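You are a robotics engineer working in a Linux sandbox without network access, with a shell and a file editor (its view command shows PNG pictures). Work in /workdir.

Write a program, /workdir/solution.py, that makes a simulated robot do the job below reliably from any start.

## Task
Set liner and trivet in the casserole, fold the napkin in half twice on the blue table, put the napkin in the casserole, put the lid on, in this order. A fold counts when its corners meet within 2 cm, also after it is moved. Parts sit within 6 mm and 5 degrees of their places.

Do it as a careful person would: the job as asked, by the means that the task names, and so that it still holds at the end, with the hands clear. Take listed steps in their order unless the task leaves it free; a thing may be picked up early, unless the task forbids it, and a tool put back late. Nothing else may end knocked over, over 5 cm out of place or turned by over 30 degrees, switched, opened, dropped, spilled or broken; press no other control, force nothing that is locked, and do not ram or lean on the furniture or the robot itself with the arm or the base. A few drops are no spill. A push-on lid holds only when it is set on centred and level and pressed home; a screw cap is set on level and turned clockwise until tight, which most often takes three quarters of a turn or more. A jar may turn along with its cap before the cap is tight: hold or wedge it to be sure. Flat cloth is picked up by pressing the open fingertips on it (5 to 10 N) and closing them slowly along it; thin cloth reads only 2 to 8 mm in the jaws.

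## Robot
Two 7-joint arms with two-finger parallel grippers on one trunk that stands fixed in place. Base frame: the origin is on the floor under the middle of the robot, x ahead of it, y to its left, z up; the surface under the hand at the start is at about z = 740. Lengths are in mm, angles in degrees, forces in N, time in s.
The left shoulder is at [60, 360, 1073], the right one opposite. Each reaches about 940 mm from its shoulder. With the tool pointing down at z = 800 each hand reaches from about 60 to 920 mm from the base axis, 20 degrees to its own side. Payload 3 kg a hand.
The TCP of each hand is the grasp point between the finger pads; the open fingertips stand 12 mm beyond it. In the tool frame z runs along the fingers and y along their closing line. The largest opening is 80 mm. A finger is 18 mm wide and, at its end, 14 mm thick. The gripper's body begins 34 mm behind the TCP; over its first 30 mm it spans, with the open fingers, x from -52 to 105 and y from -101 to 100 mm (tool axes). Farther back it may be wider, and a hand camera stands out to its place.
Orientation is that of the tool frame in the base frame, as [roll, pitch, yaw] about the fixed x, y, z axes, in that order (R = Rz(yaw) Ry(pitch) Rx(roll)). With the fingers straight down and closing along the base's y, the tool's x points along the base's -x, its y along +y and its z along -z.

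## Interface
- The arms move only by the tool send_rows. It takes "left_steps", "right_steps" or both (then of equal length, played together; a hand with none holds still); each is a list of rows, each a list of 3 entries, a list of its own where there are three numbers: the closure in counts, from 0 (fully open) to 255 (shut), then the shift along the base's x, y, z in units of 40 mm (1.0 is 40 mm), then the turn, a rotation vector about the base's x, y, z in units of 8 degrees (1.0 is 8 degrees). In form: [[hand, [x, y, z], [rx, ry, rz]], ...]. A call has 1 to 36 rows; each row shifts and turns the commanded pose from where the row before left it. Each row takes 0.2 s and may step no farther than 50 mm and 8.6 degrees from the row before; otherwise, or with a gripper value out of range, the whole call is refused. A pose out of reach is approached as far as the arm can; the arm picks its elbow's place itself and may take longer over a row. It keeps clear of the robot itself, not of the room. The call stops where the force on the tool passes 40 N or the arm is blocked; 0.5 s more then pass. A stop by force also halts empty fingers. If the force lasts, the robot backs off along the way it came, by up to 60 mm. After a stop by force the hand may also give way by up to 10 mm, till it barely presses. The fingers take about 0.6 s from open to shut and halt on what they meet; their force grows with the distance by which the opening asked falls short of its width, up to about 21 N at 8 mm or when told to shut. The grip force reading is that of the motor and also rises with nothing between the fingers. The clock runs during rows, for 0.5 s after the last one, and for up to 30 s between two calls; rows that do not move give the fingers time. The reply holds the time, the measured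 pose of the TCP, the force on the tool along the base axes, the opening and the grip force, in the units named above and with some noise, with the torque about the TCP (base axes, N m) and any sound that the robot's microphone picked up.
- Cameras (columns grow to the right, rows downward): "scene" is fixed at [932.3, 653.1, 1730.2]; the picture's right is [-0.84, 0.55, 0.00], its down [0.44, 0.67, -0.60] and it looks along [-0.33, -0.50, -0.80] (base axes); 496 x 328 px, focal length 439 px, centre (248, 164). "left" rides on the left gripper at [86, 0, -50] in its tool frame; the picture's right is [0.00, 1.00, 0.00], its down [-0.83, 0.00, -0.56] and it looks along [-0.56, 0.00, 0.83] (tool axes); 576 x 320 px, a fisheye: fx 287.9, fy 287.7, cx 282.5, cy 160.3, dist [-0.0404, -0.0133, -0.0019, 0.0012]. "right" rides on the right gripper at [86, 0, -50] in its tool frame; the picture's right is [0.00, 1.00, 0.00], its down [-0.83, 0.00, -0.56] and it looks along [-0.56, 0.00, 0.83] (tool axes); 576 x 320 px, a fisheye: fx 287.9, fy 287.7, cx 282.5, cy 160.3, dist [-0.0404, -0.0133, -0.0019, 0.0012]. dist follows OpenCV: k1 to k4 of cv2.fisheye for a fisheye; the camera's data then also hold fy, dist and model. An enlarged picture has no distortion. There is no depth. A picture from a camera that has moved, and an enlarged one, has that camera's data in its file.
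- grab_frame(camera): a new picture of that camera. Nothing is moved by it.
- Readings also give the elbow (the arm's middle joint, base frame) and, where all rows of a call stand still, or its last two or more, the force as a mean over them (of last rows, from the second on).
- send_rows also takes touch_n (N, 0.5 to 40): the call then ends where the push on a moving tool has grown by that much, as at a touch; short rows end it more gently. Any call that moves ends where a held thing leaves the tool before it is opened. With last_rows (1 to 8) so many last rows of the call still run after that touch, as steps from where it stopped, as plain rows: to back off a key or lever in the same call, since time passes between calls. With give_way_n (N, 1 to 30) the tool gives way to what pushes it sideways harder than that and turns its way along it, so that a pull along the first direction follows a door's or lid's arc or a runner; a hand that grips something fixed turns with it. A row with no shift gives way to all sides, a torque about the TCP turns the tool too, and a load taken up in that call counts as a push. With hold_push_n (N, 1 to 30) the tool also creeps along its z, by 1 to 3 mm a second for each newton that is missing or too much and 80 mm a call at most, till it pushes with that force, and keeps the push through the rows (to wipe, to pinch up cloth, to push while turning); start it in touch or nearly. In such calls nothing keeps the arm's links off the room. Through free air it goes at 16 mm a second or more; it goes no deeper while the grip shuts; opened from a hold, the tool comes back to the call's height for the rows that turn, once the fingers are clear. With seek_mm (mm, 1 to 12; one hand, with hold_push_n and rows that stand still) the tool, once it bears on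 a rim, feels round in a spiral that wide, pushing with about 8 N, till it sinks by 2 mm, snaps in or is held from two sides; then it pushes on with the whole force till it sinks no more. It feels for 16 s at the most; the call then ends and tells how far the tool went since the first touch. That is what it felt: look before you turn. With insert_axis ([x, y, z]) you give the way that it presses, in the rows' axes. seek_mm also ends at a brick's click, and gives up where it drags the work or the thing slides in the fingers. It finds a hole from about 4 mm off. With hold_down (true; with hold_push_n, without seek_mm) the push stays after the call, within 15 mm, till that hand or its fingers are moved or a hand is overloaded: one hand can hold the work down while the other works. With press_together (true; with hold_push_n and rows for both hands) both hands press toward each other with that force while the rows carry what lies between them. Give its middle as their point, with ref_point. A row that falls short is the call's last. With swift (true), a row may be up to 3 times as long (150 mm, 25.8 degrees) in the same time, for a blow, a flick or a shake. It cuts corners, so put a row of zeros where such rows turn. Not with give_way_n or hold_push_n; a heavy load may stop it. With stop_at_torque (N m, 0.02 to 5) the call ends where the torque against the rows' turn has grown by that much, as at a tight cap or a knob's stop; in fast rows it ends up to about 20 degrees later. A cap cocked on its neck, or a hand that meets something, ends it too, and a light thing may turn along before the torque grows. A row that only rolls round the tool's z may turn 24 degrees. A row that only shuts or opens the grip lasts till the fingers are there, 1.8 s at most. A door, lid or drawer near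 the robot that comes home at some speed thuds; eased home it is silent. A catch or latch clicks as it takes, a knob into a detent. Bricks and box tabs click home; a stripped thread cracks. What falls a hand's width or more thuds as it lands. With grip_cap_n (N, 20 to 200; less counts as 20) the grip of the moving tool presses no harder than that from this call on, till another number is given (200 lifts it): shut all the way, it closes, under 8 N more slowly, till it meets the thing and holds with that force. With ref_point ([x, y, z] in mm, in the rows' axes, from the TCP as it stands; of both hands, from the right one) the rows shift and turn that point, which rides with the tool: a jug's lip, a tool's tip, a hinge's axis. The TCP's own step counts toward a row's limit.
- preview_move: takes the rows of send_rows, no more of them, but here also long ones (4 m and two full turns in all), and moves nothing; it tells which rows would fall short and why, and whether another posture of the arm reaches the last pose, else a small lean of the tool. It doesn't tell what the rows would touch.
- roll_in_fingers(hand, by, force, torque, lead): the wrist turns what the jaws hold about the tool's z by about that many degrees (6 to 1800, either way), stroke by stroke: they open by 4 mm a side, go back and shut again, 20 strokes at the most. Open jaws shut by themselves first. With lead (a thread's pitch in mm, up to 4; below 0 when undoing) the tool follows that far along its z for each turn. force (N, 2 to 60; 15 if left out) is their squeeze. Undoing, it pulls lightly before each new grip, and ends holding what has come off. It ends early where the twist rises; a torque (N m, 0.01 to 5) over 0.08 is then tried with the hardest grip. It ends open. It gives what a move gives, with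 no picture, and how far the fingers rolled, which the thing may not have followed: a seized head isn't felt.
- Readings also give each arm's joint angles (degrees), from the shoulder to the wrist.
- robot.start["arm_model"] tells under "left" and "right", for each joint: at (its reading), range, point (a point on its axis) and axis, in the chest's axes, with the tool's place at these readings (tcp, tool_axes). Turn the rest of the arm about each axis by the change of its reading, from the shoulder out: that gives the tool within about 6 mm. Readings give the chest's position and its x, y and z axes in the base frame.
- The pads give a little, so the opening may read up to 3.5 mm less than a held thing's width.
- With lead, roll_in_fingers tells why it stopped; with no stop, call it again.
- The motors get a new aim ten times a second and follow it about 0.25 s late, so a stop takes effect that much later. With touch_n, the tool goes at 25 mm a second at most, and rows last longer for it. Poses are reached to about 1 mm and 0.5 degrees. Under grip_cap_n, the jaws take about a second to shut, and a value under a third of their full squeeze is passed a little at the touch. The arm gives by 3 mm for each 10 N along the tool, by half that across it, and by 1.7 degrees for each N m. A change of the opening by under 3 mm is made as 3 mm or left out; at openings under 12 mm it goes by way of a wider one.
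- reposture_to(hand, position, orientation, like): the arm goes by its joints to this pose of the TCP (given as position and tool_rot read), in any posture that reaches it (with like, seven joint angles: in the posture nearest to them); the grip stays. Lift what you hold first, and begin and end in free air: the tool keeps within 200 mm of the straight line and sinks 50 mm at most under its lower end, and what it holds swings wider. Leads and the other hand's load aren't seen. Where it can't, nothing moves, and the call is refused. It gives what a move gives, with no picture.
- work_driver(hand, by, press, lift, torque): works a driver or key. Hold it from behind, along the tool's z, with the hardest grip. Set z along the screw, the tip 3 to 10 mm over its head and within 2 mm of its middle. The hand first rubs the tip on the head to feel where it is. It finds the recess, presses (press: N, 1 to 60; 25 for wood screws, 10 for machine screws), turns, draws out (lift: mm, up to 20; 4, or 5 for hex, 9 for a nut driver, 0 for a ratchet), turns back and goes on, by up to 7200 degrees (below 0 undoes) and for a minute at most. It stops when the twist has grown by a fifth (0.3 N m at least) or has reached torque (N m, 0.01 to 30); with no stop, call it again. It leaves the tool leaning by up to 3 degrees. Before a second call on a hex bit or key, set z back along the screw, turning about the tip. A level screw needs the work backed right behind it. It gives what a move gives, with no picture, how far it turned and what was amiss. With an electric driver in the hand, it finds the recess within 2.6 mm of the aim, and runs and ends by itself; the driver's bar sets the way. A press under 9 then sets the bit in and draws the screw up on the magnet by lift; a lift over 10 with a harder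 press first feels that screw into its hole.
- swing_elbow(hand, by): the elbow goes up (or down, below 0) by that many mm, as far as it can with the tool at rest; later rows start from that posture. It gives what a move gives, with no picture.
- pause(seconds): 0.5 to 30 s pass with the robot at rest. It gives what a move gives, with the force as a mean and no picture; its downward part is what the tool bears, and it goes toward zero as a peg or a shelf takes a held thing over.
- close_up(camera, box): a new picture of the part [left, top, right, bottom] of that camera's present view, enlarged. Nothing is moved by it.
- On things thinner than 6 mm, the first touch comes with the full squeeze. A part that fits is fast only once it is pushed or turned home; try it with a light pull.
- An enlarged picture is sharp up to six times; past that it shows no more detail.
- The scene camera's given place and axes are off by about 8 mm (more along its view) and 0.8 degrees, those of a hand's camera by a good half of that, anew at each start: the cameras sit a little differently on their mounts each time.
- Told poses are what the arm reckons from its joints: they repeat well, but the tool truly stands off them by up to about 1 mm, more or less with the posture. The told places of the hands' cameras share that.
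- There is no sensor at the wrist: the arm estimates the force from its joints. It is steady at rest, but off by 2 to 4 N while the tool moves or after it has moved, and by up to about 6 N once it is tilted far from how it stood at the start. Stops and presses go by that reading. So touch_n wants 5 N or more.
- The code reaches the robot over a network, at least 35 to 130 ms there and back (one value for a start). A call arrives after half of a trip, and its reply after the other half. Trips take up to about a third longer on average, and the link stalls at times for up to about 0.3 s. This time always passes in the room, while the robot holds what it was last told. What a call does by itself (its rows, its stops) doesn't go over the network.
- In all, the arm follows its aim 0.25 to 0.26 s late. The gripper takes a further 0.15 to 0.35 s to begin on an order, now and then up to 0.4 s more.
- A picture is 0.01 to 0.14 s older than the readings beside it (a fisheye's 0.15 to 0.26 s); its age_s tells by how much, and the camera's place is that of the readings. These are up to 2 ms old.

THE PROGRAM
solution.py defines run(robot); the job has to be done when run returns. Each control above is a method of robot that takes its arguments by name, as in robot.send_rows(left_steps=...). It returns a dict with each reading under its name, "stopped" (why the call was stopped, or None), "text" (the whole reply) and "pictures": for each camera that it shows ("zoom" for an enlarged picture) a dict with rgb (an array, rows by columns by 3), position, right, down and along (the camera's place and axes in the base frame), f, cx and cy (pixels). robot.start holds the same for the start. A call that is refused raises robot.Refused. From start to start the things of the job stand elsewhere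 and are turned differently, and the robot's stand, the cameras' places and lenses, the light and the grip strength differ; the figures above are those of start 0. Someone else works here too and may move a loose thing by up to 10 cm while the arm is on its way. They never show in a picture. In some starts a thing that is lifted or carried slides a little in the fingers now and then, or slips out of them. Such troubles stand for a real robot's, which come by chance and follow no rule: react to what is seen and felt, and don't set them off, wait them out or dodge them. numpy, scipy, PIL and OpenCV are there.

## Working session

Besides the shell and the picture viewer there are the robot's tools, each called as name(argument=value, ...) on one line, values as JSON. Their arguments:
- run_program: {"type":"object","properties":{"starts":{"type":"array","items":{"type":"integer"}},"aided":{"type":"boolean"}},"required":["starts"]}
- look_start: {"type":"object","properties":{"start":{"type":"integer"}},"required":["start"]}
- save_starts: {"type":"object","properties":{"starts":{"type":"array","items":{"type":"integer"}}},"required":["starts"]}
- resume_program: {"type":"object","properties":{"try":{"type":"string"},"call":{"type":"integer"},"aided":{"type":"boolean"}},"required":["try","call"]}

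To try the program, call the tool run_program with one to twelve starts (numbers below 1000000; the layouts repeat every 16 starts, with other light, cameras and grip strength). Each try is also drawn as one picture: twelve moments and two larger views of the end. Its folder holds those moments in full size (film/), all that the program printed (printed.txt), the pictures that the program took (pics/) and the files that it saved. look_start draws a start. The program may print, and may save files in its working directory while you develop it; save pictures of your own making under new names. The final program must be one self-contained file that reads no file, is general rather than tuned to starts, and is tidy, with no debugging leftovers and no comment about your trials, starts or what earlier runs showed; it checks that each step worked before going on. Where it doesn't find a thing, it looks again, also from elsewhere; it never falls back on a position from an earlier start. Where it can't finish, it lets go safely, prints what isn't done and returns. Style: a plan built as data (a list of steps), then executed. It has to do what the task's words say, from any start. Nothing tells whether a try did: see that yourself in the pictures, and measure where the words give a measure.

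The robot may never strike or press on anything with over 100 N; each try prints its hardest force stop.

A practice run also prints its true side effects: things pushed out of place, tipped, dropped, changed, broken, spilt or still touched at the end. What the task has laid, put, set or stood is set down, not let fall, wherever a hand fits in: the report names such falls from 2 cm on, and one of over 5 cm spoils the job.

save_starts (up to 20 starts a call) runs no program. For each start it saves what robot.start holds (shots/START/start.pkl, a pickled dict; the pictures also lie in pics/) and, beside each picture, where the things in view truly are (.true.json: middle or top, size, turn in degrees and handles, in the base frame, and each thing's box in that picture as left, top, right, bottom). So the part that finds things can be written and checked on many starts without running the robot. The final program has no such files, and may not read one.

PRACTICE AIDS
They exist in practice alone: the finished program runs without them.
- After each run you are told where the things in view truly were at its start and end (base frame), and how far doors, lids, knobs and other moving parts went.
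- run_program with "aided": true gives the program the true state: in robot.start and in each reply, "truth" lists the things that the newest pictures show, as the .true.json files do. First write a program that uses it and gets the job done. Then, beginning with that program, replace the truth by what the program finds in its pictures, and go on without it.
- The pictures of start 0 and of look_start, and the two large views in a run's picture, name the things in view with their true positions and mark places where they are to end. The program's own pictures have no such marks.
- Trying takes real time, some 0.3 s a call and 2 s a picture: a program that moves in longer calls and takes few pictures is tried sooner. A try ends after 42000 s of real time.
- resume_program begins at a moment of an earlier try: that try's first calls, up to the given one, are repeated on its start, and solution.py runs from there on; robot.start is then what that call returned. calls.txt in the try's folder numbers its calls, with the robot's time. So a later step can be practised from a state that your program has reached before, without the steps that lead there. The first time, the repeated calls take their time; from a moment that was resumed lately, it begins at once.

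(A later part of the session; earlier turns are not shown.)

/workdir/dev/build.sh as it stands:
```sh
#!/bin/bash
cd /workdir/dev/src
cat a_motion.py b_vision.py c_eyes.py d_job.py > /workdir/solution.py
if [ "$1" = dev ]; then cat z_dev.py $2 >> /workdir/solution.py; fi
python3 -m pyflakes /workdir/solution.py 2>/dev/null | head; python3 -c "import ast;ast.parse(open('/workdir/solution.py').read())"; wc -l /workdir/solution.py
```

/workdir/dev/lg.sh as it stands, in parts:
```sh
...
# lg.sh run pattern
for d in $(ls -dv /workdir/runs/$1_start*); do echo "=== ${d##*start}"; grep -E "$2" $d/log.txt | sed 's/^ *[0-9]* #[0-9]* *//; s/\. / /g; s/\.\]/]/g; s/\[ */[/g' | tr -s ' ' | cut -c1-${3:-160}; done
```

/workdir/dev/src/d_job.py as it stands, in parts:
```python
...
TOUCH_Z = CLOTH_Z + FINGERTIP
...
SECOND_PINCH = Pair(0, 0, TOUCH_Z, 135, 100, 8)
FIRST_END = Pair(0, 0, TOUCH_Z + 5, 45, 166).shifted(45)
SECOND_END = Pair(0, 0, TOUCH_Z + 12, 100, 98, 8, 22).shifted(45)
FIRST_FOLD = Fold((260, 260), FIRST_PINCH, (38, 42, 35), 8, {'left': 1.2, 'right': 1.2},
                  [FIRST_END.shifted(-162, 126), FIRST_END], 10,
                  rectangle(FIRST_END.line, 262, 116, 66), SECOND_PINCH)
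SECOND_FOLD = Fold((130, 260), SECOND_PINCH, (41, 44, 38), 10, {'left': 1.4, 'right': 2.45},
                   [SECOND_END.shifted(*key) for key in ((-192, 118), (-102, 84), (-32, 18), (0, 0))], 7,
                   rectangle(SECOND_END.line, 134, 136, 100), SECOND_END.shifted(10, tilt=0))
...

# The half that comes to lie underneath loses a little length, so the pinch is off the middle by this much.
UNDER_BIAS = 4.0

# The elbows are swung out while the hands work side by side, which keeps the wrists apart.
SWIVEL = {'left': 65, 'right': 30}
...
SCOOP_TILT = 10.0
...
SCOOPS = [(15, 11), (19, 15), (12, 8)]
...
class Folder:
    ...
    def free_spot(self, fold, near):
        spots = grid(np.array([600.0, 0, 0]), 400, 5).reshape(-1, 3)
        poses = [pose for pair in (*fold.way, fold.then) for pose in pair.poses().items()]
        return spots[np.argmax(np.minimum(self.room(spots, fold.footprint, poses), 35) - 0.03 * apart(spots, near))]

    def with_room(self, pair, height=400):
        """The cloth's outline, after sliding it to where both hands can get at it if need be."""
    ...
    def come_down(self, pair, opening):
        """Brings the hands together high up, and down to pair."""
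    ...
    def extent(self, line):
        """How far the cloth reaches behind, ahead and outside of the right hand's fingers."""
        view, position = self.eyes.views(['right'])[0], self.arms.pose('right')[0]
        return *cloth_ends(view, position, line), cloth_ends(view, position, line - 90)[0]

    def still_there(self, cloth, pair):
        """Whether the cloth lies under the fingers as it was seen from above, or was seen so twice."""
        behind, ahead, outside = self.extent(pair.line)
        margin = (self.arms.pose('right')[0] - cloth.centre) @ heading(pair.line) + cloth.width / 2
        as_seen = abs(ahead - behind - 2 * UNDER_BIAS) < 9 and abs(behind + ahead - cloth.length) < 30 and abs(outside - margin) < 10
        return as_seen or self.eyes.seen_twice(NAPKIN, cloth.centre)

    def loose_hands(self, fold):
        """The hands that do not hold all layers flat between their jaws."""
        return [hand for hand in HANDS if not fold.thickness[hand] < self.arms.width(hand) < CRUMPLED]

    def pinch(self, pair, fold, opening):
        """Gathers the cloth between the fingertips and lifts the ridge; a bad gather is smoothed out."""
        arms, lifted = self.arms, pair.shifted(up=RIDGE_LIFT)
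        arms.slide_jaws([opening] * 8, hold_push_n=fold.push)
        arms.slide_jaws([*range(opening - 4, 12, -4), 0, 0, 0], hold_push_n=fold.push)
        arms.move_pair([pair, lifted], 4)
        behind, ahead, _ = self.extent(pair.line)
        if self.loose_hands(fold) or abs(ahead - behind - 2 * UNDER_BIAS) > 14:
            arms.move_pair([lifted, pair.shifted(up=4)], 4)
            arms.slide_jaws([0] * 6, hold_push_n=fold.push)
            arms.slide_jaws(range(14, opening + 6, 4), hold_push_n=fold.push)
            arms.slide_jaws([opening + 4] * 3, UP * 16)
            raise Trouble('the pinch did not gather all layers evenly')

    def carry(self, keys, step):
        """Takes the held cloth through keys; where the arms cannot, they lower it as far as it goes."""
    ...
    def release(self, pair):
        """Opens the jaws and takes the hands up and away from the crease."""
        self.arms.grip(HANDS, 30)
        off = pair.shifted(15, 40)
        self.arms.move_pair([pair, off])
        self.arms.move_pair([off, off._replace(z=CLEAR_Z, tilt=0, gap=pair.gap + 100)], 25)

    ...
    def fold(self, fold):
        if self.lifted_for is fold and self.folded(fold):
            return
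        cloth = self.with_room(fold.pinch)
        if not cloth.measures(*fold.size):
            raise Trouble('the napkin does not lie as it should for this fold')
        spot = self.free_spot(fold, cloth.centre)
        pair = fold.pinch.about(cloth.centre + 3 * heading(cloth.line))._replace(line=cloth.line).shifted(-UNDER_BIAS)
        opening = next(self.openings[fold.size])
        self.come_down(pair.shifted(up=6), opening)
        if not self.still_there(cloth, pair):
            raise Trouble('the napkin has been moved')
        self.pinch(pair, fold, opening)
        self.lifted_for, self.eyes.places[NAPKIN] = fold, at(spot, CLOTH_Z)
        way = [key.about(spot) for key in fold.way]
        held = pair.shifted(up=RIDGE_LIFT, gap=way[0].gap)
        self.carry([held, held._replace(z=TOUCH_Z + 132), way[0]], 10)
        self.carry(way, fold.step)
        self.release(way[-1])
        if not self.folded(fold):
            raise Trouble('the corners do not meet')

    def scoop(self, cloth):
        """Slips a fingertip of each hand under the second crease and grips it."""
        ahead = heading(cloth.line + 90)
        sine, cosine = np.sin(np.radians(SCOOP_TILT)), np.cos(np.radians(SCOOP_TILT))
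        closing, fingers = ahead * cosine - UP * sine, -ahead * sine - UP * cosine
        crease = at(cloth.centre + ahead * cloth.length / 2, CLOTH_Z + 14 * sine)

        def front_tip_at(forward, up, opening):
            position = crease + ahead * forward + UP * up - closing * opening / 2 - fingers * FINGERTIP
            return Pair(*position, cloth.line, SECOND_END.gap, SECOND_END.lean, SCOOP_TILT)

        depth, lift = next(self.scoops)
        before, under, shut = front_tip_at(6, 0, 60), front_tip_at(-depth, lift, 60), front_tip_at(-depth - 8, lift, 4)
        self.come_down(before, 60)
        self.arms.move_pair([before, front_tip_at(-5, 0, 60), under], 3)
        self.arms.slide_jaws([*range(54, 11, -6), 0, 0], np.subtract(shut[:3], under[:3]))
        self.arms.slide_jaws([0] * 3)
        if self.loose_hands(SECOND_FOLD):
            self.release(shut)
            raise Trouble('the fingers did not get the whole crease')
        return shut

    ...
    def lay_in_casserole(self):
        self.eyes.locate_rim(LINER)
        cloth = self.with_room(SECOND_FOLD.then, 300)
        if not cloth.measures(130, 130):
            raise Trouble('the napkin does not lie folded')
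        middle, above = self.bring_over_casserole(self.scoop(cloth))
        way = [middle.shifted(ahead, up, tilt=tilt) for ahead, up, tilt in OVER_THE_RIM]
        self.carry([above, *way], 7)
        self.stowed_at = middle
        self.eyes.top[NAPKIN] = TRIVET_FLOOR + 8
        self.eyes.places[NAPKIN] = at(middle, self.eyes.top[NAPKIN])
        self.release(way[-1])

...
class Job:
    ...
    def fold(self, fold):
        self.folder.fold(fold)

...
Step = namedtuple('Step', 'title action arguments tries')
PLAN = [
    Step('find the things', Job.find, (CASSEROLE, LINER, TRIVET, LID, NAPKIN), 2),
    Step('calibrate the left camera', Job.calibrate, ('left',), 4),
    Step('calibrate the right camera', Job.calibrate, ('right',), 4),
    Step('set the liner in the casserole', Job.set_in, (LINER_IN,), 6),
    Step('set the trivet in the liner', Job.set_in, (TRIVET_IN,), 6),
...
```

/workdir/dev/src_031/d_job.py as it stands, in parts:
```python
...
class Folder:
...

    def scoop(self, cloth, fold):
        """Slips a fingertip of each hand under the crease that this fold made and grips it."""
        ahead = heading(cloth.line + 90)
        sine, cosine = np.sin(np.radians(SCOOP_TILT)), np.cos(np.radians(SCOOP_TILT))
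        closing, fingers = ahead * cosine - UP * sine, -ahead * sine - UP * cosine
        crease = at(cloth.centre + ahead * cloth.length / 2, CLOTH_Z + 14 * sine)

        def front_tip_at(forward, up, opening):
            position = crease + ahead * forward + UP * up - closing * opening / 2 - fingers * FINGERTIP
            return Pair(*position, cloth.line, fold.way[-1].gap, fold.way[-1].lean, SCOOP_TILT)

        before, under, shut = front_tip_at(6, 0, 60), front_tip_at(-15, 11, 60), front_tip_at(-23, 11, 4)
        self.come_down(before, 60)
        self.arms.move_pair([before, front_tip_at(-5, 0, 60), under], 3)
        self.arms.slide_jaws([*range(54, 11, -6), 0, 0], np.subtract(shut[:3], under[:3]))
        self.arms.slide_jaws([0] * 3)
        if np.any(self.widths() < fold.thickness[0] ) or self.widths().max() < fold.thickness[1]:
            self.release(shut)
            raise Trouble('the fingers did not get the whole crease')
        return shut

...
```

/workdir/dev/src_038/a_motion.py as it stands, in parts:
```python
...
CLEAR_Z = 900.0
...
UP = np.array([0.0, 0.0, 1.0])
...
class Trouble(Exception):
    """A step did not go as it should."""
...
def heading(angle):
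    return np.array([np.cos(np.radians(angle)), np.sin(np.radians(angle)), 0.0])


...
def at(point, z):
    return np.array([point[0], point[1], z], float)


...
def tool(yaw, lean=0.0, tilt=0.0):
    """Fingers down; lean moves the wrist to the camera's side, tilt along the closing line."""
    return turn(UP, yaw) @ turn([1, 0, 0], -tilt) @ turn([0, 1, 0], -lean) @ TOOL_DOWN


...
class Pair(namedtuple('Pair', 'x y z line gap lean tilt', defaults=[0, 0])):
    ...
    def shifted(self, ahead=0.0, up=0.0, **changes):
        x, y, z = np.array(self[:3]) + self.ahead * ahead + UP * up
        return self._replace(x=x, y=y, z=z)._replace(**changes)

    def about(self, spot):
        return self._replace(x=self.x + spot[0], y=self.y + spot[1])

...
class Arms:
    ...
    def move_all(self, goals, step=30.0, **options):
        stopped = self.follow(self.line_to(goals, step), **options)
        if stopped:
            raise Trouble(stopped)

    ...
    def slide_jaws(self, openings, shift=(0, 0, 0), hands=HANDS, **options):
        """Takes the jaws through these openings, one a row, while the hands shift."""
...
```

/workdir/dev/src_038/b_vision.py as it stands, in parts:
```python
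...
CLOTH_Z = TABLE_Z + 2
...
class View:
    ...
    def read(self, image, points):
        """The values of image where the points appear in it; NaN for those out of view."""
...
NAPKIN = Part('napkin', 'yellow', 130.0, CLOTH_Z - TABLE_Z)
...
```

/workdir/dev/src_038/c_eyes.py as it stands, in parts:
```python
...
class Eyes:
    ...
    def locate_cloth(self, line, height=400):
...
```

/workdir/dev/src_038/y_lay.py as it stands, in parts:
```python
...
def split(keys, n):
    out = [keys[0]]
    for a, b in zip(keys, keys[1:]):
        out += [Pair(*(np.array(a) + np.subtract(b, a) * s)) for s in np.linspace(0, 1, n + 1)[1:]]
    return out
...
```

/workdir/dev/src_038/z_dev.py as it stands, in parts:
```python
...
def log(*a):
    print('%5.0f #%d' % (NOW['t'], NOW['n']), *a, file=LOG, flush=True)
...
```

```bash
cd /workdir/dev; for r in 035 037; do for d in $(ls -dv /workdir/runs/${r}_start*); do echo -n "${d##*start}: "; sed -n '/== fold the napkin in half$/,/half again/p' $d/log.txt | grep -E "extent" | sed 's/^ *[0-9]* #[0-9]* *//; s/extent//; s/drawn/d/' | tr -s ' ' | sed 's/\[ /[/g; s/ \]/]/g; s/\. / /g' | tr '\n' '|' | cut -c1-420; echo; done; done
```

```text
100:  [123 126 46] w [38.5 38.]| [108 106 40] w [2 2.] d [33 20 34 14]|

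101:  [124 128 43] w [37.9 38.1]| [107 108 42] w [1.8 1.9] d [21 21 22 18]|

102:  [124 126 45] w [38.2 38.2]| [108 109 43] w [1.8 1.8] d [19 18 20 16]|

103:  [122 128 45] w [38.2 38.1]| [106 107 42] w [2 1.8] d [22 22 21 16]|

104:  [122 126 46] w [37.5 37.8]| [108 108 44] w [1.7 1.7] d [18 18 22 16]|

105:  [123 127 44] w [37.8 38.]| [106 107 41] w [1.8 1.8] d [20 21 21 17]|

106:  [121 126 46] w [38.4 38.1]| [104 106 43] w [1.8 1.8] d [21 22 22 17]|

107:  [123 126 46] w [38.2 37.8]| [108 109 44] w [1.8 1.8] d [19 18 21 14]|

108:  [122 127 45] w [37.8 38.4]| [106 108 42] w [1.9 1.9] d [19 20 22 17]|

109:  [124 126 46] w [38.1 38.1]| [107 107 42] w [1.8 1.8] d [20 20 23 18]|

110:  [123 126 46] w [37.6 37.7]| [107 108 43] w [1.8 1.8] d [21 18 21 16]|

111:  [120 127 46] w [37.4 38.2]| [108 108 43] w [1.8 1.8] d [18 19 21 15]|

112:  [124 126 45] w [38.2 38.5]| [108 108 42] w [1.8 1.8] d [19 18 20 15]|

113:  [124 128 46] w [37.6 38.3]| [110 110 44] w [1.7 1.7] d [19 18 19 16]|

114:  [122 127 45] w [37.8 37.8]| [106 107 42] w [1.9 1.9] d [22 22 22 15]|

115:  [124 124 46] w [37.6 38.]| [108 108 44] w [1.9 1.9] d [18 18 21 16]|

116:  [122 127 46] w [37.8 37.4]| [108 108 44] w [1.6 2.] d [19 20 20 13]|

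119:  [123 126 45] w [38.2 38.]| [108 108 42] w [1.8 1.8] d [21 19 22 17]|

120:  [121 126 45] w [38.1 37.9]| [106 108 42] w [2 1.7] d [18 20 20 17]|

122:  [124 128 44] w [37.8 38.4]| [110 110 43] w [1.6 1.9] d [19 18 20 15]|

124:  [122 128 46] w [38.2 38.3]| [108 110 44] w [1.7 1.7] d [19 19 21 14]|

125:  [124 126 45] w [38.4 37.8]| [105 107 43] w [1.6 1.6] d [19 21 22 19]|

126: 
127:  [124 126 46] w [38.2 38.2]| [108 107 44] w [1.8 1.8] d [22 22 21 16]|
```

```bash
cd /workdir/runs; diff 034_start0/solution.py 035_start100/solution.py | head -150; for r in 033_start0 035_start108; do sed -n '/half again/,$p' $r/calls.txt | head -0; done; grep -n "hold_push" 033_start0/calls.txt | cut -c1-250 | head; sed -n 1,3p 033_start0/calls.txt | cut -c1-300
```

```text
5a6
> from itertools import cycle
97a99,104
> def uncramped(hand, position, rot):
>     """The pose, moved out from the shoulder if the arm would be tightly folded in it."""
>     outward = unit(at(position - shoulder(hand), 0))
>     return position + outward * max(reach_left(hand, position, rot) - 360, 0), rot
> 
> 
111c118
<         return self._replace(x=x, y=y, z=z, **changes)
---
>         return self._replace(x=x, y=y, z=z)._replace(**changes)
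189c196
<             if shortfalls > 6:
---
>             if shortfalls > 9:
191c198
<             path = path[min(np.argmin(misses), len(part) - 1):]
---
>             path = path[min(np.argmin(misses) + shortfalls // 3, len(part) - 1):]
560a568
>         self.doubted = {}
642a651,655
>     def seen_twice(self, part, centre):
>         """Notes a place that a close look did not bear out; tells whether it was the same last time."""
>         last, self.doubted[part] = self.doubted.get(part), centre
>         return last is not None and apart(last, centre) < 3
> 
755c768
<         if now is None or apart(now, centre) > 8:
---
>         if (now is None or apart(now, centre) > 8) and not self.eyes.seen_twice(self.part, centre):
779c792
<         goal = Ring(place + UP * (20 + sag + self.part.height / 2) + normal * self.part.height / 2, normal)
---
>         goal = Ring(place + UP * (20 + sag) + normal * self.part.height, normal)
836a850
> TRIVET_FLOOR = TRIVET_IN.seat - 15
846,849c860,863
< # it, the hands' place at the pinch, the jaws' opening and the push there, the least that each
< # hand's jaws read with all layers between them, the hands' way down and the room that the cloth
< # takes meanwhile, both about the spot where it comes to lie, and the hands' next place.
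< Fold = namedtuple('Fold', 'size pinch opening push thickness way step footprint then')
---
> # it, the hands' place at the pinch, the jaws' openings to try there and the push, the least that
> # each hand's jaws read with all layers between them, the hands' way down and the room that the
> # cloth takes meanwhile, both about the spot where it comes to lie, and the hands' next place.
> Fold = namedtuple('Fold', 'size pinch openings push thickness way step footprint then')
853,854c867,868
< SECOND_END = Pair(0, 0, TOUCH_Z + 12, 110, 98, 8, 22).shifted(45)
< FIRST_FOLD = Fold((260, 260), FIRST_PINCH, 38, 8, {'left': 1.2, 'right': 1.2},
---
> SECOND_END = Pair(0, 0, TOUCH_Z + 12, 100, 98, 8, 22).shifted(45)
> FIRST_FOLD = Fold((260, 260), FIRST_PINCH, (38, 42, 35), 8, {'left': 1.2, 'right': 1.2},
857c871
< SECOND_FOLD = Fold((130, 260), SECOND_PINCH, 40, 10, {'left': 1.4, 'right': 2.45},
---
> SECOND_FOLD = Fold((130, 260), SECOND_PINCH, (42, 40, 46), 10, {'left': 1.4, 'right': 2.45},
863a878,880
> # How far a fingertip is slipped under the folded napkin and how high it lifts the crease, try by try.
> SCOOPS = [(15, 11), (19, 15), (12, 8)]
> 
870c887,890
<         self.doubted = None
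---
>         self.openings = {fold.size: cycle(fold.openings) for fold in (FIRST_FOLD, SECOND_FOLD)}
>         self.scoops = cycle(SCOOPS)
>         self.lifted_for = None
>         self.stowed_at = None
895c915
<             shifts = np.array([heading(cloth.line + 90 * k) * d for d in range(0, 120, 5) for k in range(4)])
---
>             shifts = np.array([heading(cloth.line + 90 * k) * d for d in (0, *range(30, 120, 5)) for k in range(4)])
918c938
<         wide = pair._replace(gap=260, z=CLEAR_Z)
---
>         wide = pair._replace(gap=260, z=CLEAR_Z, tilt=0)
921,922c941,942
<             self.arms.travel(hand, *wide.poses()[hand], opening)
<         self.arms.move_pair([wide, closer], 15)
---
>             self.arms.travel(hand, *uncramped(hand, *wide.poses()[hand]), opening)
>         self.arms.move_all(closer.poses(), 12)
934,938c954,955
<         if abs(behind - ahead) < 9 and abs(behind + ahead - cloth.length) < 30 and abs(outside - margin) < 10:
<             return True
<         seen_twice = self.doubted is not None and apart(self.doubted, cloth.centre) < 3
<         self.doubted = cloth.centre
<         return seen_twice
---
>         as_seen = abs(behind - ahead) < 9 and abs(behind + ahead - cloth.length) < 30 and abs(outside - margin) < 10
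>         return as_seen or self.eyes.seen_twice(NAPKIN, cloth.centre)
944c961
<     def pinch(self, pair, fold):
---
>     def pinch(self, pair, fold, opening):
947,948c964,965
<         arms.slide_jaws([fold.opening] * 8, hold_push_n=fold.push)
<         arms.slide_jaws([*range(fold.opening - 4, 12, -4), 0, 0, 0], hold_push_n=fold.push)
---
>         arms.slide_jaws([opening] * 8, hold_push_n=fold.push)
>         arms.slide_jaws([*range(opening - 4, 12, -4), 0, 0, 0], hold_push_n=fold.push)
954,955c971,972
<             arms.slide_jaws(range(14, fold.opening + 6, 4), hold_push_n=fold.push)
<             arms.slide_jaws([fold.opening + 4] * 3, UP * 16)
---
>             arms.slide_jaws(range(14, opening + 6, 4), hold_push_n=fold.push)
>             arms.slide_jaws([opening + 4] * 3, UP * 16)
957a975,984
>     def carry(self, keys, step):
>         """Takes the held cloth through keys; where the arms cannot, they lower it as far as it goes."""
>         try:
>             self.arms.move_pair(keys, step)
>         except Trouble:
>             poses = {hand: self.arms.pose(hand) for hand in HANDS}
>             low = {hand: (at(position, min(position[2], TOUCH_Z + 12)), rot) for hand, (position, rot) in poses.items()}
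>             self.arms.follow(self.arms.line_to(low, 5), touch_n=6)
>             raise
> 
964a992,994
>     def folded(self, fold):
>         return self.eyes.locate_cloth(fold.then.line).measures(130, fold.size[0])
> 
965a996,997
>         if self.lifted_for is fold and self.folded(fold):
>             return
971c1003,1004
<         self.come_down(pair.shifted(up=6), fold.opening)
---
>         opening = next(self.openings[fold.size])
>         self.come_down(pair.shifted(up=6), opening)
974c1007,1008
<         self.pinch(pair, fold)
---
>         self.pinch(pair, fold, opening)
>         self.lifted_for, self.eyes.places[NAPKIN] = fold, at(spot, CLOTH_Z)
977,978c1011,1012
<         self.arms.move_pair([held, held._replace(z=TOUCH_Z + 126), way[0]], 10)
<         self.arms.move_pair(way, fold.step)
---
>         self.carry([held, held._replace(z=TOUCH_Z + 126), way[0]], 10)
>         self.carry(way, fold.step)
980,981c1014
<         self.eyes.places[NAPKIN] = at(spot, CLOTH_Z)
<         if not self.eyes.locate_cloth(fold.then.line).measures(130, fold.size[0]):
---
>         if not self.folded(fold):
995c1028,1029
<         before, under, shut = front_tip_at(6, 0, 60), front_tip_at(-15, 11, 60), front_tip_at(-23, 11, 4)
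1 2.0 s reposture_to
2 3.0 s pause
3 3.1 s grab_frame
```

```bash
cd /workdir/dev; python3 - <<'E'
p='src/d_job.py';s=open(p).read()
def rep(a,b):
    global s
    assert s.count(a)==1,a
    s=s.replace(a,b)
rep("""
# The half that comes to lie underneath loses a little length, so the pinch is off the middle by this much.
UNDER_BIAS = 4.0
""","")
rep("abs(ahead - behind - 2 * UNDER_BIAS) < 9 and","abs(ahead - behind) < 9 and")
rep("abs(ahead - behind - 2 * UNDER_BIAS) > 14","abs(ahead - behind) > 14")
rep(".shifted(-UNDER_BIAS)","")
rep("""    def scoop(self, cloth):
        \"\"\"Slips a fingertip of each hand under the second crease and grips it.\"\"\"
""","""    def scoop(self, cloth, fold):
        \"\"\"Slips a fingertip of each hand under the crease of this fold and grips it.\"\"\"
""")
rep("cloth.line, SECOND_END.gap, SECOND_END.lean, SCOOP_TILT)","cloth.line, fold.way[-1].gap, fold.way[-1].lean, SCOOP_TILT)")
rep("if self.loose_hands(SECOND_FOLD):","if self.loose_hands(fold):")
rep("self.scoop(cloth))","self.scoop(cloth, SECOND_FOLD))")
open(p,'w').write(s)
E
cat > src/y_p2.py <<'E'

def key(f): return int(abs(f.arms.robot.start['left_position'][0] * 10 + f.arms.robot.start['right_position'][1] * 10))
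END = FIRST_END.shifted(up=7, tilt=22)
STRESS = FIRST_FOLD._replace(way=[END.shifted(-162, 122), END])
class Rolled(Pair):
    def poses(self):
        half = heading(self.line) * self.gap / 2
        return {'left': (np.array(self[:3]) + half + UP * 1.0, tool(self.line - 180, self.lean + 8, -self.tilt)),
                'right': (np.array(self[:3]) - half, tool(self.line, self.lean - 8, self.tilt))}
N = [0]
def trial(job):
    f = job.folder; arms = f.arms
    k = (key(f) + N[0]) % 6
    cloth = f.with_room(SECOND_PINCH)
    opening = 46 if k == 2 else 41
    pair = SECOND_PINCH.about(cloth.centre + (11 if k == 4 else 3) * heading(cloth.line))._replace(line=cloth.line).shifted(-4 * (k == 1))
    if k == 5: pair = pair._replace(gap=102).about(heading(cloth.line))
    f.come_down(pair.shifted(up=6 + 4 * (k == 5)), opening)
    if k == 5:
        arms.move_all(Rolled(*pair.shifted(up=10)).poses(), 4); arms.move_all(Rolled(*pair.shifted(up=6)).poses(), 4)
    b, a, _ = f.extent(pair.line)
    if abs(a - b - 8 * (k == 1)) > 12: raise Trouble('moved')
    N[0] += 1
    log(' variant', k)
    if k == 3:
        arms.slide_jaws([opening] * 8, hands=['left'], hold_push_n=10)
        arms.slide_jaws([*range(opening - 4, 12, -4), 0, 0, 0], hands=['left'], hold_push_n=10)
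        f.extent(pair.line)
        arms.slide_jaws([30] * 3, hands=['right'])
        arms.slide_jaws([30] * 8, hands=['right'], hold_push_n=10)
        arms.slide_jaws([*range(26, 12, -4), 0, 0, 0], hands=['right'], hold_push_n=10)
    else:
        arms.slide_jaws([opening] * 8, hold_push_n=10)
        arms.slide_jaws([*range(opening - 4, 12, -4), 0, 0, 0], hold_push_n=10)
    up = (Rolled if k == 5 else Pair)(*pair.shifted(up=24))
    arms.move_all(up.poses(), 4)
    f.extent(pair.line)
    arms.move_all(type(up)(*pair.shifted(up=6)).poses(), 4)
    arms.slide_jaws([14, 24, 34, 44, 44]); arms.move_all(pair.shifted(up=50, gap=130).poses(), 10)
    arms.move_all(pair._replace(z=CLEAR_Z, gap=220).poses(), 25)
def relay(job):
    f = job.folder
    cloth = f.eyes.locate_cloth(45)
    if not (abs(cloth.length - 130) < 25 and cloth.width > 200): raise Trouble('shape')
    spot = f.free_spot(FIRST_FOLD, cloth.centre)
    slack = np.clip(258 - cloth.width, 0, 45)
    f.scoops = cycle(SCOOPS[:1] if not getattr(f, 'bad', 0) else SCOOPS[1:]); f.bad = 1
    pair = f.scoop(cloth, FIRST_FOLD._replace(way=[FIRST_END._replace(gap=166 - slack)])); f.bad = 0
    way = [k.about(spot) for k in STRESS.way]
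    held = pair.shifted(-10, 20, gap=166)
    f.carry([pair, held, held.shifted(-60, tilt=0, z=TOUCH_Z + 136), way[0]], 10)
    f.carry(way, 10); f.release(way[-1]); f.eyes.places[NAPKIN] = at(spot, CLOTH_Z)
PLAN[5] = PLAN[5]._replace(arguments=(STRESS,))
PLAN[6:] = [Step('trial', trial, (), 3), Step('relay', relay, (), 3)] * 6
PLAN[-1:] = []
E
./build.sh dev y_p2.py
```

```text
1320 /workdir/solution.py
```

run_program(starts=[0,1,2,3,4,6,7,9,10,11,13,15], aided=true)

```text
start 0: the program ran to its end; ended at 478 s after 262 calls; force stops 0; side effects: none; picture: runs/040_start0/film.png
truly, at the start (base frame, mm): casserole middle [498.0, -149.0, 768.0], turned -96.0 degrees; steel liner middle [669.0, -461.0, 767.0], turned -122.0 degrees; steel trivet middle [554.0, 423.0, 750.0], turned 29.0 degrees; napkin middle [500.0, 133.0, 741.0], its own corners [[367.0, 257.0, 741.0], [380.0, -2.0, 742.0], [632.0, 8.0, 743.0], [626.0, 267.0, 742.0]], 100% lying open; blue table top [700.0, 0.0, 740.0], turned -90.0 degrees; casserole top [498.0, -149.0, 756.0], turned -96.0 degrees; casserole lid middle [856.0, 51.0, 763.0], turned -134.0 degrees
truly, at the end (base frame, mm): casserole middle [497.0, -149.0, 768.0], turned -96.0 degrees; steel liner middle [498.0, -149.0, 775.0], turned -123.0 degrees; steel trivet middle [497.0, -147.0, 762.0], turned 27.0 degrees; napkin middle [507.0, 177.0, 743.0], its own corners [[629.0, 199.0, 741.0], [469.0, 58.0, 741.0], [471.0, 55.0, 743.0], [633.0, 202.0, 743.0]], 46% lying open; blue table top [700.0, 0.0, 740.0], turned -90.0 degrees; casserole top [497.0, -149.0, 756.0], turned -96.0 degrees; casserole lid middle [856.0, 51.0, 763.0], turned -134.0 degrees
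relay: the fingers did not get the whole crease
relay: the fingers did not get the whole crease
relay: the fingers did not get the whole crease
Not done: relay; trial; relay; trial; relay; trial; relay; trial; relay; trial

start 1: the program ran to its end; ended at 460 s after 243 calls; force stops 0; side effects: none; picture: runs/040_start1/film.png
truly, at the start (base frame, mm): casserole middle [540.0, -216.0, 768.0], turned -106.0 degrees; steel liner middle [477.0, -517.0, 767.0], turned -87.0 degrees; steel trivet middle [647.0, 396.0, 750.0], turned 77.0 degrees; napkin middle [520.0, 88.0, 741.0], its own corners [[384.0, 208.0, 741.0], [405.0, -50.0, 743.0], [656.0, -33.0, 743.0], [642.0, 225.0, 742.0]], 100% lying open; blue table top [700.0, -50.0, 740.0], turned -90.0 degrees; casserole top [540.0, -216.0, 756.0], turned -106.0 degrees; casserole lid middle [857.0, 0.0, 763.0], turned 103.0 degrees
truly, at the end (base frame, mm): casserole middle [539.0, -216.0, 768.0], turned -106.0 degrees; steel liner middle [540.0, -217.0, 775.0], turned -85.0 degrees; steel trivet middle [540.0, -216.0, 762.0], turned 79.0 degrees; napkin middle [527.0, 107.0, 742.0], its own corners [[654.0, 149.0, 741.0], [483.0, -18.0, 741.0], [487.0, -21.0, 743.0], [655.0, 147.0, 743.0]], 47% lying open; blue table top [700.0, -50.0, 740.0], turned -90.0 degrees; casserole top [539.0, -216.0, 756.0], turned -106.0 degrees; casserole lid middle [857.0, 0.0, 763.0], turned 103.0 degrees
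relay: the fingers did not get the whole crease
relay: the fingers did not get the whole crease
relay: the fingers did not get the whole crease
Not done: relay; trial; relay; trial; relay; trial; relay; trial; relay; trial

start 2: the program ran to its end; ended at 458 s after 241 calls; force stops 0; side effects: none; picture: runs/040_start2/film.png
truly, at the start (base frame, mm): casserole middle [496.0, -159.0, 768.0], turned -91.0 degrees; steel liner middle [523.0, -466.0, 767.0], turned -34.0 degrees; steel trivet middle [578.0, 430.0, 750.0], turned -170.0 degrees; napkin middle [520.0, 138.0, 741.0], its own corners [[384.0, 258.0, 741.0], [405.0, 0.0, 743.0], [656.0, 17.0, 743.0], [642.0, 275.0, 742.0]], 100% lying open; blue table top [700.0, 0.0, 740.0], turned -90.0 degrees; casserole top [496.0, -159.0, 756.0], turned -91.0 degrees; casserole lid middle [844.0, 65.0, 763.0], turned 87.0 degrees
truly, at the end (base frame, mm): casserole middle [495.0, -159.0, 768.0], turned -91.0 degrees; steel liner middle [497.0, -158.0, 775.0], turned -38.0 degrees; steel trivet middle [496.0, -157.0, 762.0], turned -172.0 degrees; napkin middle [529.0, 162.0, 743.0], its own corners [[652.0, 211.0, 741.0], [490.0, 36.0, 741.0], [502.0, 33.0, 742.0], [653.0, 209.0, 743.0]], 47% lying open; blue table top [700.0, 0.0, 740.0], turned -90.0 degrees; casserole top [495.0, -159.0, 756.0], turned -91.0 degrees; casserole lid middle [844.0, 65.0, 763.0], turned 87.0 degrees
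relay: the fingers did not get the whole crease
relay: the fingers did not get the whole crease
relay: the fingers did not get the whole crease
Not done: relay; trial; relay; trial; relay; trial; relay; trial; relay; trial

start 3: the program ran to its end; ended at 568 s after 303 calls; force stops 0; side effects: none; picture: runs/040_start3/film.png
truly, at the start (base frame, mm): casserole middle [482.0, -195.0, 768.0], turned -89.0 degrees; steel liner middle [469.0, -516.0, 767.0], turned 132.0 degrees; steel trivet middle [603.0, 375.0, 750.0], turned 15.0 degrees; napkin middle [520.0, 88.0, 741.0], its own corners [[384.0, 208.0, 741.0], [405.0, -50.0, 743.0], [656.0, -33.0, 743.0], [642.0, 225.0, 742.0]], 100% lying open; blue table top [700.0, -50.0, 740.0], turned -90.0 degrees; casserole top [482.0, -195.0, 756.0], turned -89.0 degrees; casserole lid middle [850.0, -39.0, 763.0], turned 21.0 degrees
truly, at the end (base frame, mm): casserole middle [481.0, -195.0, 768.0], turned -89.0 degrees; steel liner middle [483.0, -195.0, 775.0], turned 130.0 degrees; steel trivet middle [483.0, -194.0, 762.0], turned 15.0 degrees; napkin middle [533.0, 130.0, 742.0], its own corners [[660.0, 174.0, 741.0], [491.0, 5.0, 741.0], [494.0, 3.0, 742.0], [659.0, 170.0, 742.0]], 48% lying open; blue table top [700.0, -50.0, 740.0], turned -90.0 degrees; casserole top [481.0, -195.0, 756.0], turned -89.0 degrees; casserole lid middle [850.0, -39.0, 763.0], turned 21.0 degrees
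set the liner in the casserole: the liner has been moved
relay: the fingers did not get the whole crease
relay: the fingers did not get the whole crease
relay: the fingers did not get the whole crease
Not done: relay; trial; relay; trial; relay; trial; relay; trial

start 4: the program ran to its end; ended at 475 s after 268 calls; force stops 0; side effects: none; picture: runs/040_start4/film.png
truly, at the start (base frame, mm): casserole middle [492.0, -195.0, 768.0], turned -94.0 degrees; steel liner middle [550.0, -504.0, 767.0], turned 64.0 degrees; steel trivet middle [501.0, 406.0, 750.0], turned -61.0 degrees; napkin middle [520.0, 88.0, 741.0], its own corners [[384.0, 208.0, 741.0], [405.0, -50.0, 743.0], [656.0, -33.0, 743.0], [642.0, 225.0, 742.0]], 100% lying open; blue table top [700.0, -50.0, 740.0], turned -90.0 degrees; casserole top [492.0, -195.0, 756.0], turned -94.0 degrees; casserole lid middle [867.0, 42.0, 763.0], turned 65.0 degrees
truly, at the end (base frame, mm): casserole middle [492.0, -195.0, 768.0], turned -94.0 degrees; steel liner middle [492.0, -195.0, 775.0], turned 68.0 degrees; steel trivet middle [492.0, -196.0, 762.0], turned -64.0 degrees; napkin middle [526.0, 130.0, 742.0], its own corners [[652.0, 169.0, 741.0], [481.0, 8.0, 741.0], [486.0, 6.0, 743.0], [653.0, 166.0, 743.0]], 47% lying open; blue table top [700.0, -50.0, 740.0], turned -90.0 degrees; casserole top [492.0, -195.0, 756.0], turned -94.0 degrees; casserole lid middle [867.0, 42.0, 763.0], turned 65.0 degrees
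set the liner in the casserole: the liner has been moved
relay: the fingers did not get the whole crease
relay: the fingers did not get the whole crease
relay: the fingers did not get the whole crease
Not done: relay; trial; relay; trial; relay; trial; relay; trial; relay; trial

start 6: the program ran to its end; ended at 463 s after 249 calls; force stops 0; side effects: none; picture: runs/040_start6/film.png
truly, at the start (base frame, mm): casserole middle [582.0, -172.0, 768.0], turned -90.0 degrees; steel liner middle [608.0, -474.0, 767.0], turned -161.0 degrees; steel trivet middle [627.0, 426.0, 750.0], turned 124.0 degrees; napkin middle [520.0, 138.0, 741.0], its own corners [[384.0, 258.0, 741.0], [405.0, 0.0, 743.0], [656.0, 17.0, 743.0], [642.0, 275.0, 742.0]], 100% lying open; blue table top [700.0, 0.0, 740.0], turned -90.0 degrees; casserole top [582.0, -172.0, 756.0], turned -90.0 degrees; casserole lid middle [879.0, 20.0, 763.0], turned -102.0 degrees
truly, at the end (base frame, mm): casserole middle [581.0, -172.0, 768.0], turned -90.0 degrees; steel liner middle [582.0, -173.0, 775.0], turned -157.0 degrees; steel trivet middle [582.0, -170.0, 762.0], turned 125.0 degrees; napkin middle [526.0, 155.0, 743.0], its own corners [[651.0, 199.0, 741.0], [487.0, 31.0, 741.0], [490.0, 28.0, 743.0], [652.0, 196.0, 743.0]], 47% lying open; blue table top [700.0, 0.0, 740.0], turned -90.0 degrees; casserole top [581.0, -172.0, 756.0], turned -90.0 degrees; casserole lid middle [879.0, 20.0, 763.0], turned -102.0 degrees
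set the liner in the casserole: stopped in row 6 (right hand): the held thing left the tool; the commanded pose is now the measured one
relay: the fingers did not get the whole crease
relay: the fingers did not get the whole crease
relay: the fingers did not get the whole crease
Not done: relay; trial; relay; trial; relay; trial; relay; trial; relay; trial

start 7: the program ran to its end; ended at 696 s after 339 calls; force stops 0; side effects: none; picture: runs/040_start7/film.png
truly, at the start (base frame, mm): casserole middle [624.0, -67.0, 768.0], turned -89.0 degrees; steel liner middle [652.0, -337.0, 767.0], turned -5.0 degrees; steel trivet middle [688.0, 542.0, 750.0], turned 50.0 degrees; napkin middle [620.0, 238.0, 741.0], its own corners [[484.0, 358.0, 741.0], [505.0, 100.0, 743.0], [756.0, 117.0, 743.0], [742.0, 375.0, 742.0]], 100% lying open; blue table top [800.0, 100.0, 740.0], turned -90.0 degrees; casserole top [624.0, -67.0, 756.0], turned -89.0 degrees; casserole lid middle [902.0, 143.0, 763.0], turned 88.0 degrees
truly, at the end (base frame, mm): casserole middle [624.0, -67.0, 768.0], turned -89.0 degrees; steel liner middle [624.0, -67.0, 775.0], turned -7.0 degrees; steel trivet middle [625.0, -67.0, 762.0], turned 52.0 degrees; napkin middle [585.0, 219.0, 743.0], its own corners [[714.0, 255.0, 741.0], [534.0, 95.0, 741.0], [549.0, 92.0, 741.0], [713.0, 252.0, 743.0]], 48% lying open; blue table top [800.0, 100.0, 740.0], turned -90.0 degrees; casserole top [624.0, -67.0, 756.0], turned -89.0 degrees; casserole lid middle [902.0, 143.0, 763.0], turned 88.0 degrees
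relay: the fingers did not get the whole crease
relay: the fingers did not get the whole crease
relay: the fingers did not get the whole crease
Not done: relay; trial; relay; trial; relay; trial

start 9: the program ran to its end; ended at 486 s after 269 calls; force stops 0; side effects: none; picture: runs/040_start9/film.png
truly, at the start (base frame, mm): casserole middle [550.0, -176.0, 768.0], turned 177.0 degrees; steel liner middle [523.0, -487.0, 767.0], turned -179.0 degrees; steel trivet middle [671.0, 473.0, 750.0], turned 165.0 degrees; napkin middle [570.0, 138.0, 741.0], its own corners [[434.0, 258.0, 741.0], [455.0, 0.0, 743.0], [706.0, 17.0, 743.0], [692.0, 275.0, 742.0]], 100% lying open; blue table top [750.0, 0.0, 740.0], turned -90.0 degrees; casserole top [550.0, -176.0, 756.0], turned 177.0 degrees; casserole lid middle [912.0, -101.0, 763.0], turned 67.0 degrees
truly, at the end (base frame, mm): casserole middle [550.0, -176.0, 768.0], turned 177.0 degrees; steel liner middle [552.0, -177.0, 775.0], turned -179.0 degrees; steel trivet middle [552.0, -175.0, 762.0], turned 164.0 degrees; napkin middle [580.0, 155.0, 742.0], its own corners [[707.0, 204.0, 741.0], [542.0, 25.0, 741.0], [548.0, 22.0, 743.0], [708.0, 202.0, 743.0]], 49% lying open; blue table top [750.0, 0.0, 740.0], turned -90.0 degrees; casserole top [550.0, -176.0, 756.0], turned 177.0 degrees; casserole lid middle [912.0, -101.0, 763.0], turned 67.0 degrees
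relay: the fingers did not get the whole crease
relay: the fingers did not get the whole crease
relay: the fingers did not get the whole crease
Not done: relay; trial; relay; trial; relay; trial; relay; trial; relay; trial

start 10: the program ran to its end; ended at 497 s after 284 calls; force stops 0; side effects: none; picture: runs/040_start10/film.png
truly, at the start (base frame, mm): casserole middle [542.0, -234.0, 768.0], turned -91.0 degrees; steel liner middle [536.0, -524.0, 767.0], turned 17.0 degrees; steel trivet middle [589.0, 376.0, 750.0], turned 124.0 degrees; napkin middle [559.0, 81.0, 741.0], its own corners [[430.0, 209.0, 741.0], [436.0, -50.0, 742.0], [688.0, -47.0, 743.0], [688.0, 211.0, 742.0]], 100% lying open; blue table top [750.0, -50.0, 740.0], turned -90.0 degrees; casserole top [542.0, -234.0, 756.0], turned -91.0 degrees; casserole lid middle [897.0, -172.0, 763.0], turned 137.0 degrees
truly, at the end (base frame, mm): casserole middle [542.0, -234.0, 768.0], turned -91.0 degrees; steel liner middle [543.0, -233.0, 775.0], turned 19.0 degrees; steel trivet middle [541.0, -231.0, 762.0], turned 126.0 degrees; napkin middle [565.0, 97.0, 742.0], its own corners [[691.0, 142.0, 741.0], [534.0, -31.0, 741.0], [537.0, -34.0, 743.0], [692.0, 139.0, 743.0]], 48% lying open; blue table top [750.0, -50.0, 740.0], turned -90.0 degrees; casserole top [542.0, -234.0, 756.0], turned -91.0 degrees; casserole lid middle [897.0, -172.0, 763.0], turned 137.0 degrees
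set the liner in the casserole: the liner has been moved
relay: the fingers did not get the whole crease
relay: the fingers did not get the whole crease
relay: the fingers did not get the whole crease
Not done: relay; trial; relay; trial; relay; trial; relay; trial; relay; trial

start 11: the program ran to its end; ended at 467 s after 253 calls; force stops 0; side effects: none; picture: runs/040_start11/film.png
truly, at the start (base frame, mm): casserole middle [508.0, -188.0, 768.0], turned -93.0 degrees; steel liner middle [588.0, -511.0, 767.0], turned -61.0 degrees; steel trivet middle [541.0, 359.0, 750.0], turned 6.0 degrees; napkin middle [487.0, 113.0, 741.0], its own corners [[347.0, 228.0, 741.0], [376.0, -29.0, 742.0], [627.0, -3.0, 743.0], [604.0, 254.0, 742.0]], 100% lying open; blue table top [700.0, -50.0, 740.0], turned -90.0 degrees; casserole top [508.0, -188.0, 756.0], turned -93.0 degrees; casserole lid middle [828.0, -72.0, 763.0], turned -113.0 degrees
truly, at the end (base frame, mm): casserole middle [508.0, -188.0, 768.0], turned -93.0 degrees; steel liner middle [509.0, -188.0, 775.0], turned -67.0 degrees; steel trivet middle [508.0, -187.0, 762.0], turned 8.0 degrees; napkin middle [508.0, 132.0, 743.0], its own corners [[633.0, 180.0, 741.0], [466.0, 5.0, 741.0], [472.0, 3.0, 743.0], [633.0, 176.0, 743.0]], 48% lying open; blue table top [700.0, -50.0, 740.0], turned -90.0 degrees; casserole top [508.0, -188.0, 756.0], turned -93.0 degrees; casserole lid middle [828.0, -72.0, 763.0], turned -113.0 degrees
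relay: the fingers did not get the whole crease
relay: the fingers did not get the whole crease
relay: the fingers did not get the whole crease
Not done: relay; trial; relay; trial; relay; trial; relay; trial; relay; trial

start 13: the program ran to its end; ended at 562 s after 294 calls; force stops 0; side effects: none; picture: runs/040_start13/film.png
truly, at the start (base frame, mm): casserole middle [542.0, -111.0, 768.0], turned -93.0 degrees; steel liner middle [550.0, -445.0, 767.0], turned -87.0 degrees; steel trivet middle [540.0, 488.0, 750.0], turned -117.0 degrees; napkin middle [482.0, 177.0, 741.0], its own corners [[342.0, 292.0, 741.0], [372.0, 35.0, 741.0], [622.0, 61.0, 743.0], [599.0, 318.0, 742.0]], 100% lying open; blue table top [700.0, 50.0, 740.0], turned -90.0 degrees; casserole top [542.0, -111.0, 756.0], turned -93.0 degrees; casserole lid middle [855.0, 178.0, 763.0], turned 23.0 degrees
truly, at the end (base frame, mm): casserole middle [544.0, -114.0, 768.0], turned -93.0 degrees; steel liner middle [545.0, -113.0, 775.0], turned -85.0 degrees; steel trivet middle [545.0, -112.0, 762.0], turned -116.0 degrees; napkin middle [518.0, 203.0, 743.0], its own corners [[642.0, 257.0, 741.0], [485.0, 74.0, 741.0], [492.0, 72.0, 742.0], [642.0, 253.0, 743.0]], 47% lying open; blue table top [700.0, 50.0, 740.0], turned -90.0 degrees; casserole top [544.0, -114.0, 756.0], turned -93.0 degrees; casserole lid middle [855.0, 178.0, 763.0], turned 23.0 degrees
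relay: the fingers did not get the whole crease
relay: the fingers did not get the whole crease
relay: the fingers did not get the whole crease
Not done: relay; trial; relay; trial; relay; trial; relay; trial

start 15: the program ran to its end; ended at 552 s after 293 calls; force stops 0; side effects: none; picture: runs/040_start15/film.png
truly, at the start (base frame, mm): casserole middle [499.0, -134.0, 768.0], turned 11.0 degrees; steel liner middle [487.0, -423.0, 767.0], turned 179.0 degrees; steel trivet middle [630.0, 499.0, 750.0], turned 116.0 degrees; napkin middle [520.0, 188.0, 741.0], its own corners [[384.0, 308.0, 741.0], [405.0, 50.0, 743.0], [656.0, 67.0, 743.0], [642.0, 325.0, 742.0]], 100% lying open; blue table top [700.0, 50.0, 740.0], turned -90.0 degrees; casserole top [499.0, -134.0, 756.0], turned 11.0 degrees; casserole lid middle [850.0, 70.0, 763.0], turned 177.0 degrees
truly, at the end (base frame, mm): casserole middle [499.0, -134.0, 768.0], turned 11.0 degrees; steel liner middle [500.0, -134.0, 775.0], turned 177.0 degrees; steel trivet middle [501.0, -133.0, 762.0], turned 112.0 degrees; napkin middle [533.0, 203.0, 742.0], its own corners [[663.0, 240.0, 741.0], [485.0, 79.0, 741.0], [486.0, 76.0, 742.0], [658.0, 234.0, 743.0]], 48% lying open; blue table top [700.0, 50.0, 740.0], turned -90.0 degrees; casserole top [499.0, -134.0, 756.0], turned 11.0 degrees; casserole lid middle [850.0, 70.0, 763.0], turned 177.0 degrees
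relay: the fingers did not get the whole crease
relay: the fingers did not get the whole crease
relay: the fingers did not get the whole crease
Not done: relay; trial; relay; trial; relay; trial; relay; trial
```

```bash
cd /workdir/dev; cat > p2.py <<'E'
import glob,sys,re
r=sys.argv[1]
for f in sorted(glob.glob(f'/workdir/runs/{r}_start*/log.txt'),key=lambda f:int(re.findall(r'start(\d+)',f)[0])):
    out=[re.findall(r'start(\d+)',f)[0]+':']; on=False; last=''
    for l in open(f):
        l=re.sub(r'\s+',' ',l).replace('. ',' ').replace('.]',']').replace('[ ','[').replace(' ]',']')
        if '== trial' in l or 'half again' in l: on=True
        if not on: continue
        if ' cloth' in l and 'own' in l:
            o=eval(re.findall(r'own (\S+)',l)[0]); last=re.findall(r'\d+x\d+',l)[0]+' e%d,%d l%d,%d'%(o[0][0]-o[3][0],o[1][0]-o[2][0],o[3][1]-o[0][1],o[2][1]-o[1][1])
        if ' variant' in l: out.append('\n   V'+l.split('variant ')[1].strip()+' '+last)
        if 'drawn' in l: out.append(l.split('extent ')[1].strip().replace(' ',',').replace(',w,',' w').replace(',drawn,',' d'))
        if '!!' in l: out.append('!!')
        if ' release' in l: out.append('r'+l.split('release ')[1].strip().replace(' ',','))
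    print(*out)
E
python3 p2.py 040; grep -h -E "STOP|SHORT" /workdir/runs/040_*/log.txt | grep -v "held thing" | cut -c1-220 | head; grep -E "extent" /workdir/runs/040_start1/log.txt
```

```text
0: 
   V1 125x257 e4,7 l0,-1 [100,112,18] w[4.3,2.9] d[27,23,29,23] r[0,0] !! r[0,0] !! r[0,0] !!
1: 
   V0 125x258 e8,7 l0,1 [108,111,6] w[3.8,2.2] d[21,20,23,21] r[0,0] !! r[0,0] !! r[0,0] !!
2: 
   V4 125x257 e5,7 l1,-1 [111,104,22] w[1.7,2] d[19,27,19,35] r[0,1.7] !! r[0,1.7] !! r[0,1.7] !!
3: 
   V3 124x256 e5,2 l2,1 [128,132,18] w[4.8,40.7] d[1,2,0,1] [116,114,13] w[4.1,1.9] d[11,12,19,20] r[1.9,1.9] 
   V4 125x255 e3,3 l4,0 [106,110,15] w[3.3,2.6] d[20,19,20,21] r[0,0] !! r[0,0] !! r[0,0] !!
4: 
   V4 124x256 e5,7 l0,-1 [104,108,15] w[2,2.4] d[21,20,25,21] r[0,0] !! r[0,0] !! r[0,0] !!
6: 
   V2 125x257 e6,6 l1,0 [108,111,14] w[2.3,4.7] d[21,20,21,20] r[0,0] !! r[0,0] !! r[0,0] !!
7: 
   V2 124x257 e6,7 l1,0 [119,119,12] w[2.3,2] d[7,8,18,18] r[1.6,1.6] 
   V3 125x256 e3,3 l4,2 [126,130,20] w[4.9,41] d[1,1,1,1] [117,117,16] w[4.1,2] d[10,9,19,19] r[1.6,1.8] 
   V4 125x255 e5,5 l2,-1 [108,107,18] w[2,2.2] d[19,22,20,32] r[0,1.6] !! r[0,1.6] !! r[0,1.6] !!
9: 
   V1 124x257 e4,8 l0,-2 [110,112,10] w[4.6,2.7] d[16,23,17,23] r[0,1.6] !! r[0,1.6] !! r[0,1.6] !!
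10: 
   V2 125x257 e7,7 l0,0 [109,110,7] w[1.3,3.5] d[23,24,22,24] r[0,0] !! r[0,0] !! r[0,0] !!
11: 
   V4 124x258 e6,8 l1,-1 [108,110,12] w[3.6,3.2] d[18,17,21,19] r[0,0] !! r[0,1.6] !! r[0,1.6] !!
13: 
   V2 124x256 e5,7 l1,0 [114,108,7] w[9.5,2.2] d[16,20,20,23] r[1.8,1.8] 
   V3 125x253 e3,2 l3,0 [128,130,16] w[4.6,40.9] d[2,1,2,1] [112,115,12] w[2.6,2] d[16,16,17,18] r[0,1.5] !! r[0,1.8] !! r[0,1.8] !!
15: 
   V5 125x258 e6,7 l1,0 [112,114,12] w[2.2,2] d[17,13,20,18] r[1.3,1.7] 
   V0 125x256 e5,1 l3,5 [106,114,8] w[2.4,2.2] d[25,13,39,16] r[0,0] !! r[0,0] !! r[0,0] !!
  246 #147  extent [124 128  45] w [38.3 38. ]
  257 #153  extent [106 107  43] w [1.8 1.6] drawn [21 21 23 18]
  308 #175  extent [130 130  20] w [41.  40.7]
  323 #181  extent [108 111   6] w [3.8 2.2] drawn [21 20 23 21]
```

```bash
cd /workdir/runs; for s in 1 3 7 2; do echo "== $s"; sed -n '/== trial/,$p' 040_start$s/log.txt | grep -A3 "== relay" | grep cloth | cut -c1-190; done; n1=$(sed -n '/== relay/,$p' 040_start1/log.txt | grep cloth | head -1 | awk '{print $2}' | tr -d '#'); ls 040_start1/pics | tail -8;  ls 040_start7/pics | tail -34 | grep png | tr '\n' ' '
```

```text
== 1
  343 #191  cloth [525. 109.] line 45.5 234x127 box [-119.  118.  -65.   64.] own [[118,-63],[-120,-59],[-119,-64],[118,-65]] S 238 top 20.0
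== 3
  347 #207  cloth [525. 137.] line 45.6 231x123 box [-119.  123.  -64.   62.] own [[123,-58],[-126,-54],[-119,-64],[113,-67]] S 249 top 22.0
  450 #251  cloth [532. 132.] line 45.4 233x127 box [-119.  120.  -64.   65.] own [[120,-62],[-119,-60],[-119,-64],[116,-64]] S 239 top 20.0
== 7
  342 #194  cloth [576. 226.] line 45.4 231x124 box [-119.  128.  -64.   62.] own [[128,-55],[-129,-51],[-119,-64],[116,-67]] S 257 top 23.0
  460 #243  cloth [581. 226.] line 46.2 233x123 box [-119.  124.  -64.   61.] own [[124,-61],[-128,-54],[-119,-64],[112,-70]] S 252 top 23.0
  570 #287  cloth [582. 222.] line 45.5 230x126 box [-115.  116.  -66.   62.] own [[116,-65],[-124,-53],[-115,-66],[114,-66]] S 240 top 22.0
== 2
  332 #189  cloth [527. 165.] line 47.9 229x125 box [-115.  115.  -64.   65.] own [[116,-62],[-120,-54],[-115,-63],[115,-64]] S 236 top 23.0
216_right.json
216_right.png
227_left.json
227_left.png
247_left.json
247_left.png
267_left.json
267_left.png
189_right.png 202_left.png 205_left.png 214_right.png 221_right.png 232_left.png 254_left.png 263_right.png 268_right.png 275_right.png 286_left.png 308_left.png 317_right.png 323_right.png 334_left.png 353_left.png 373_left.png 
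```

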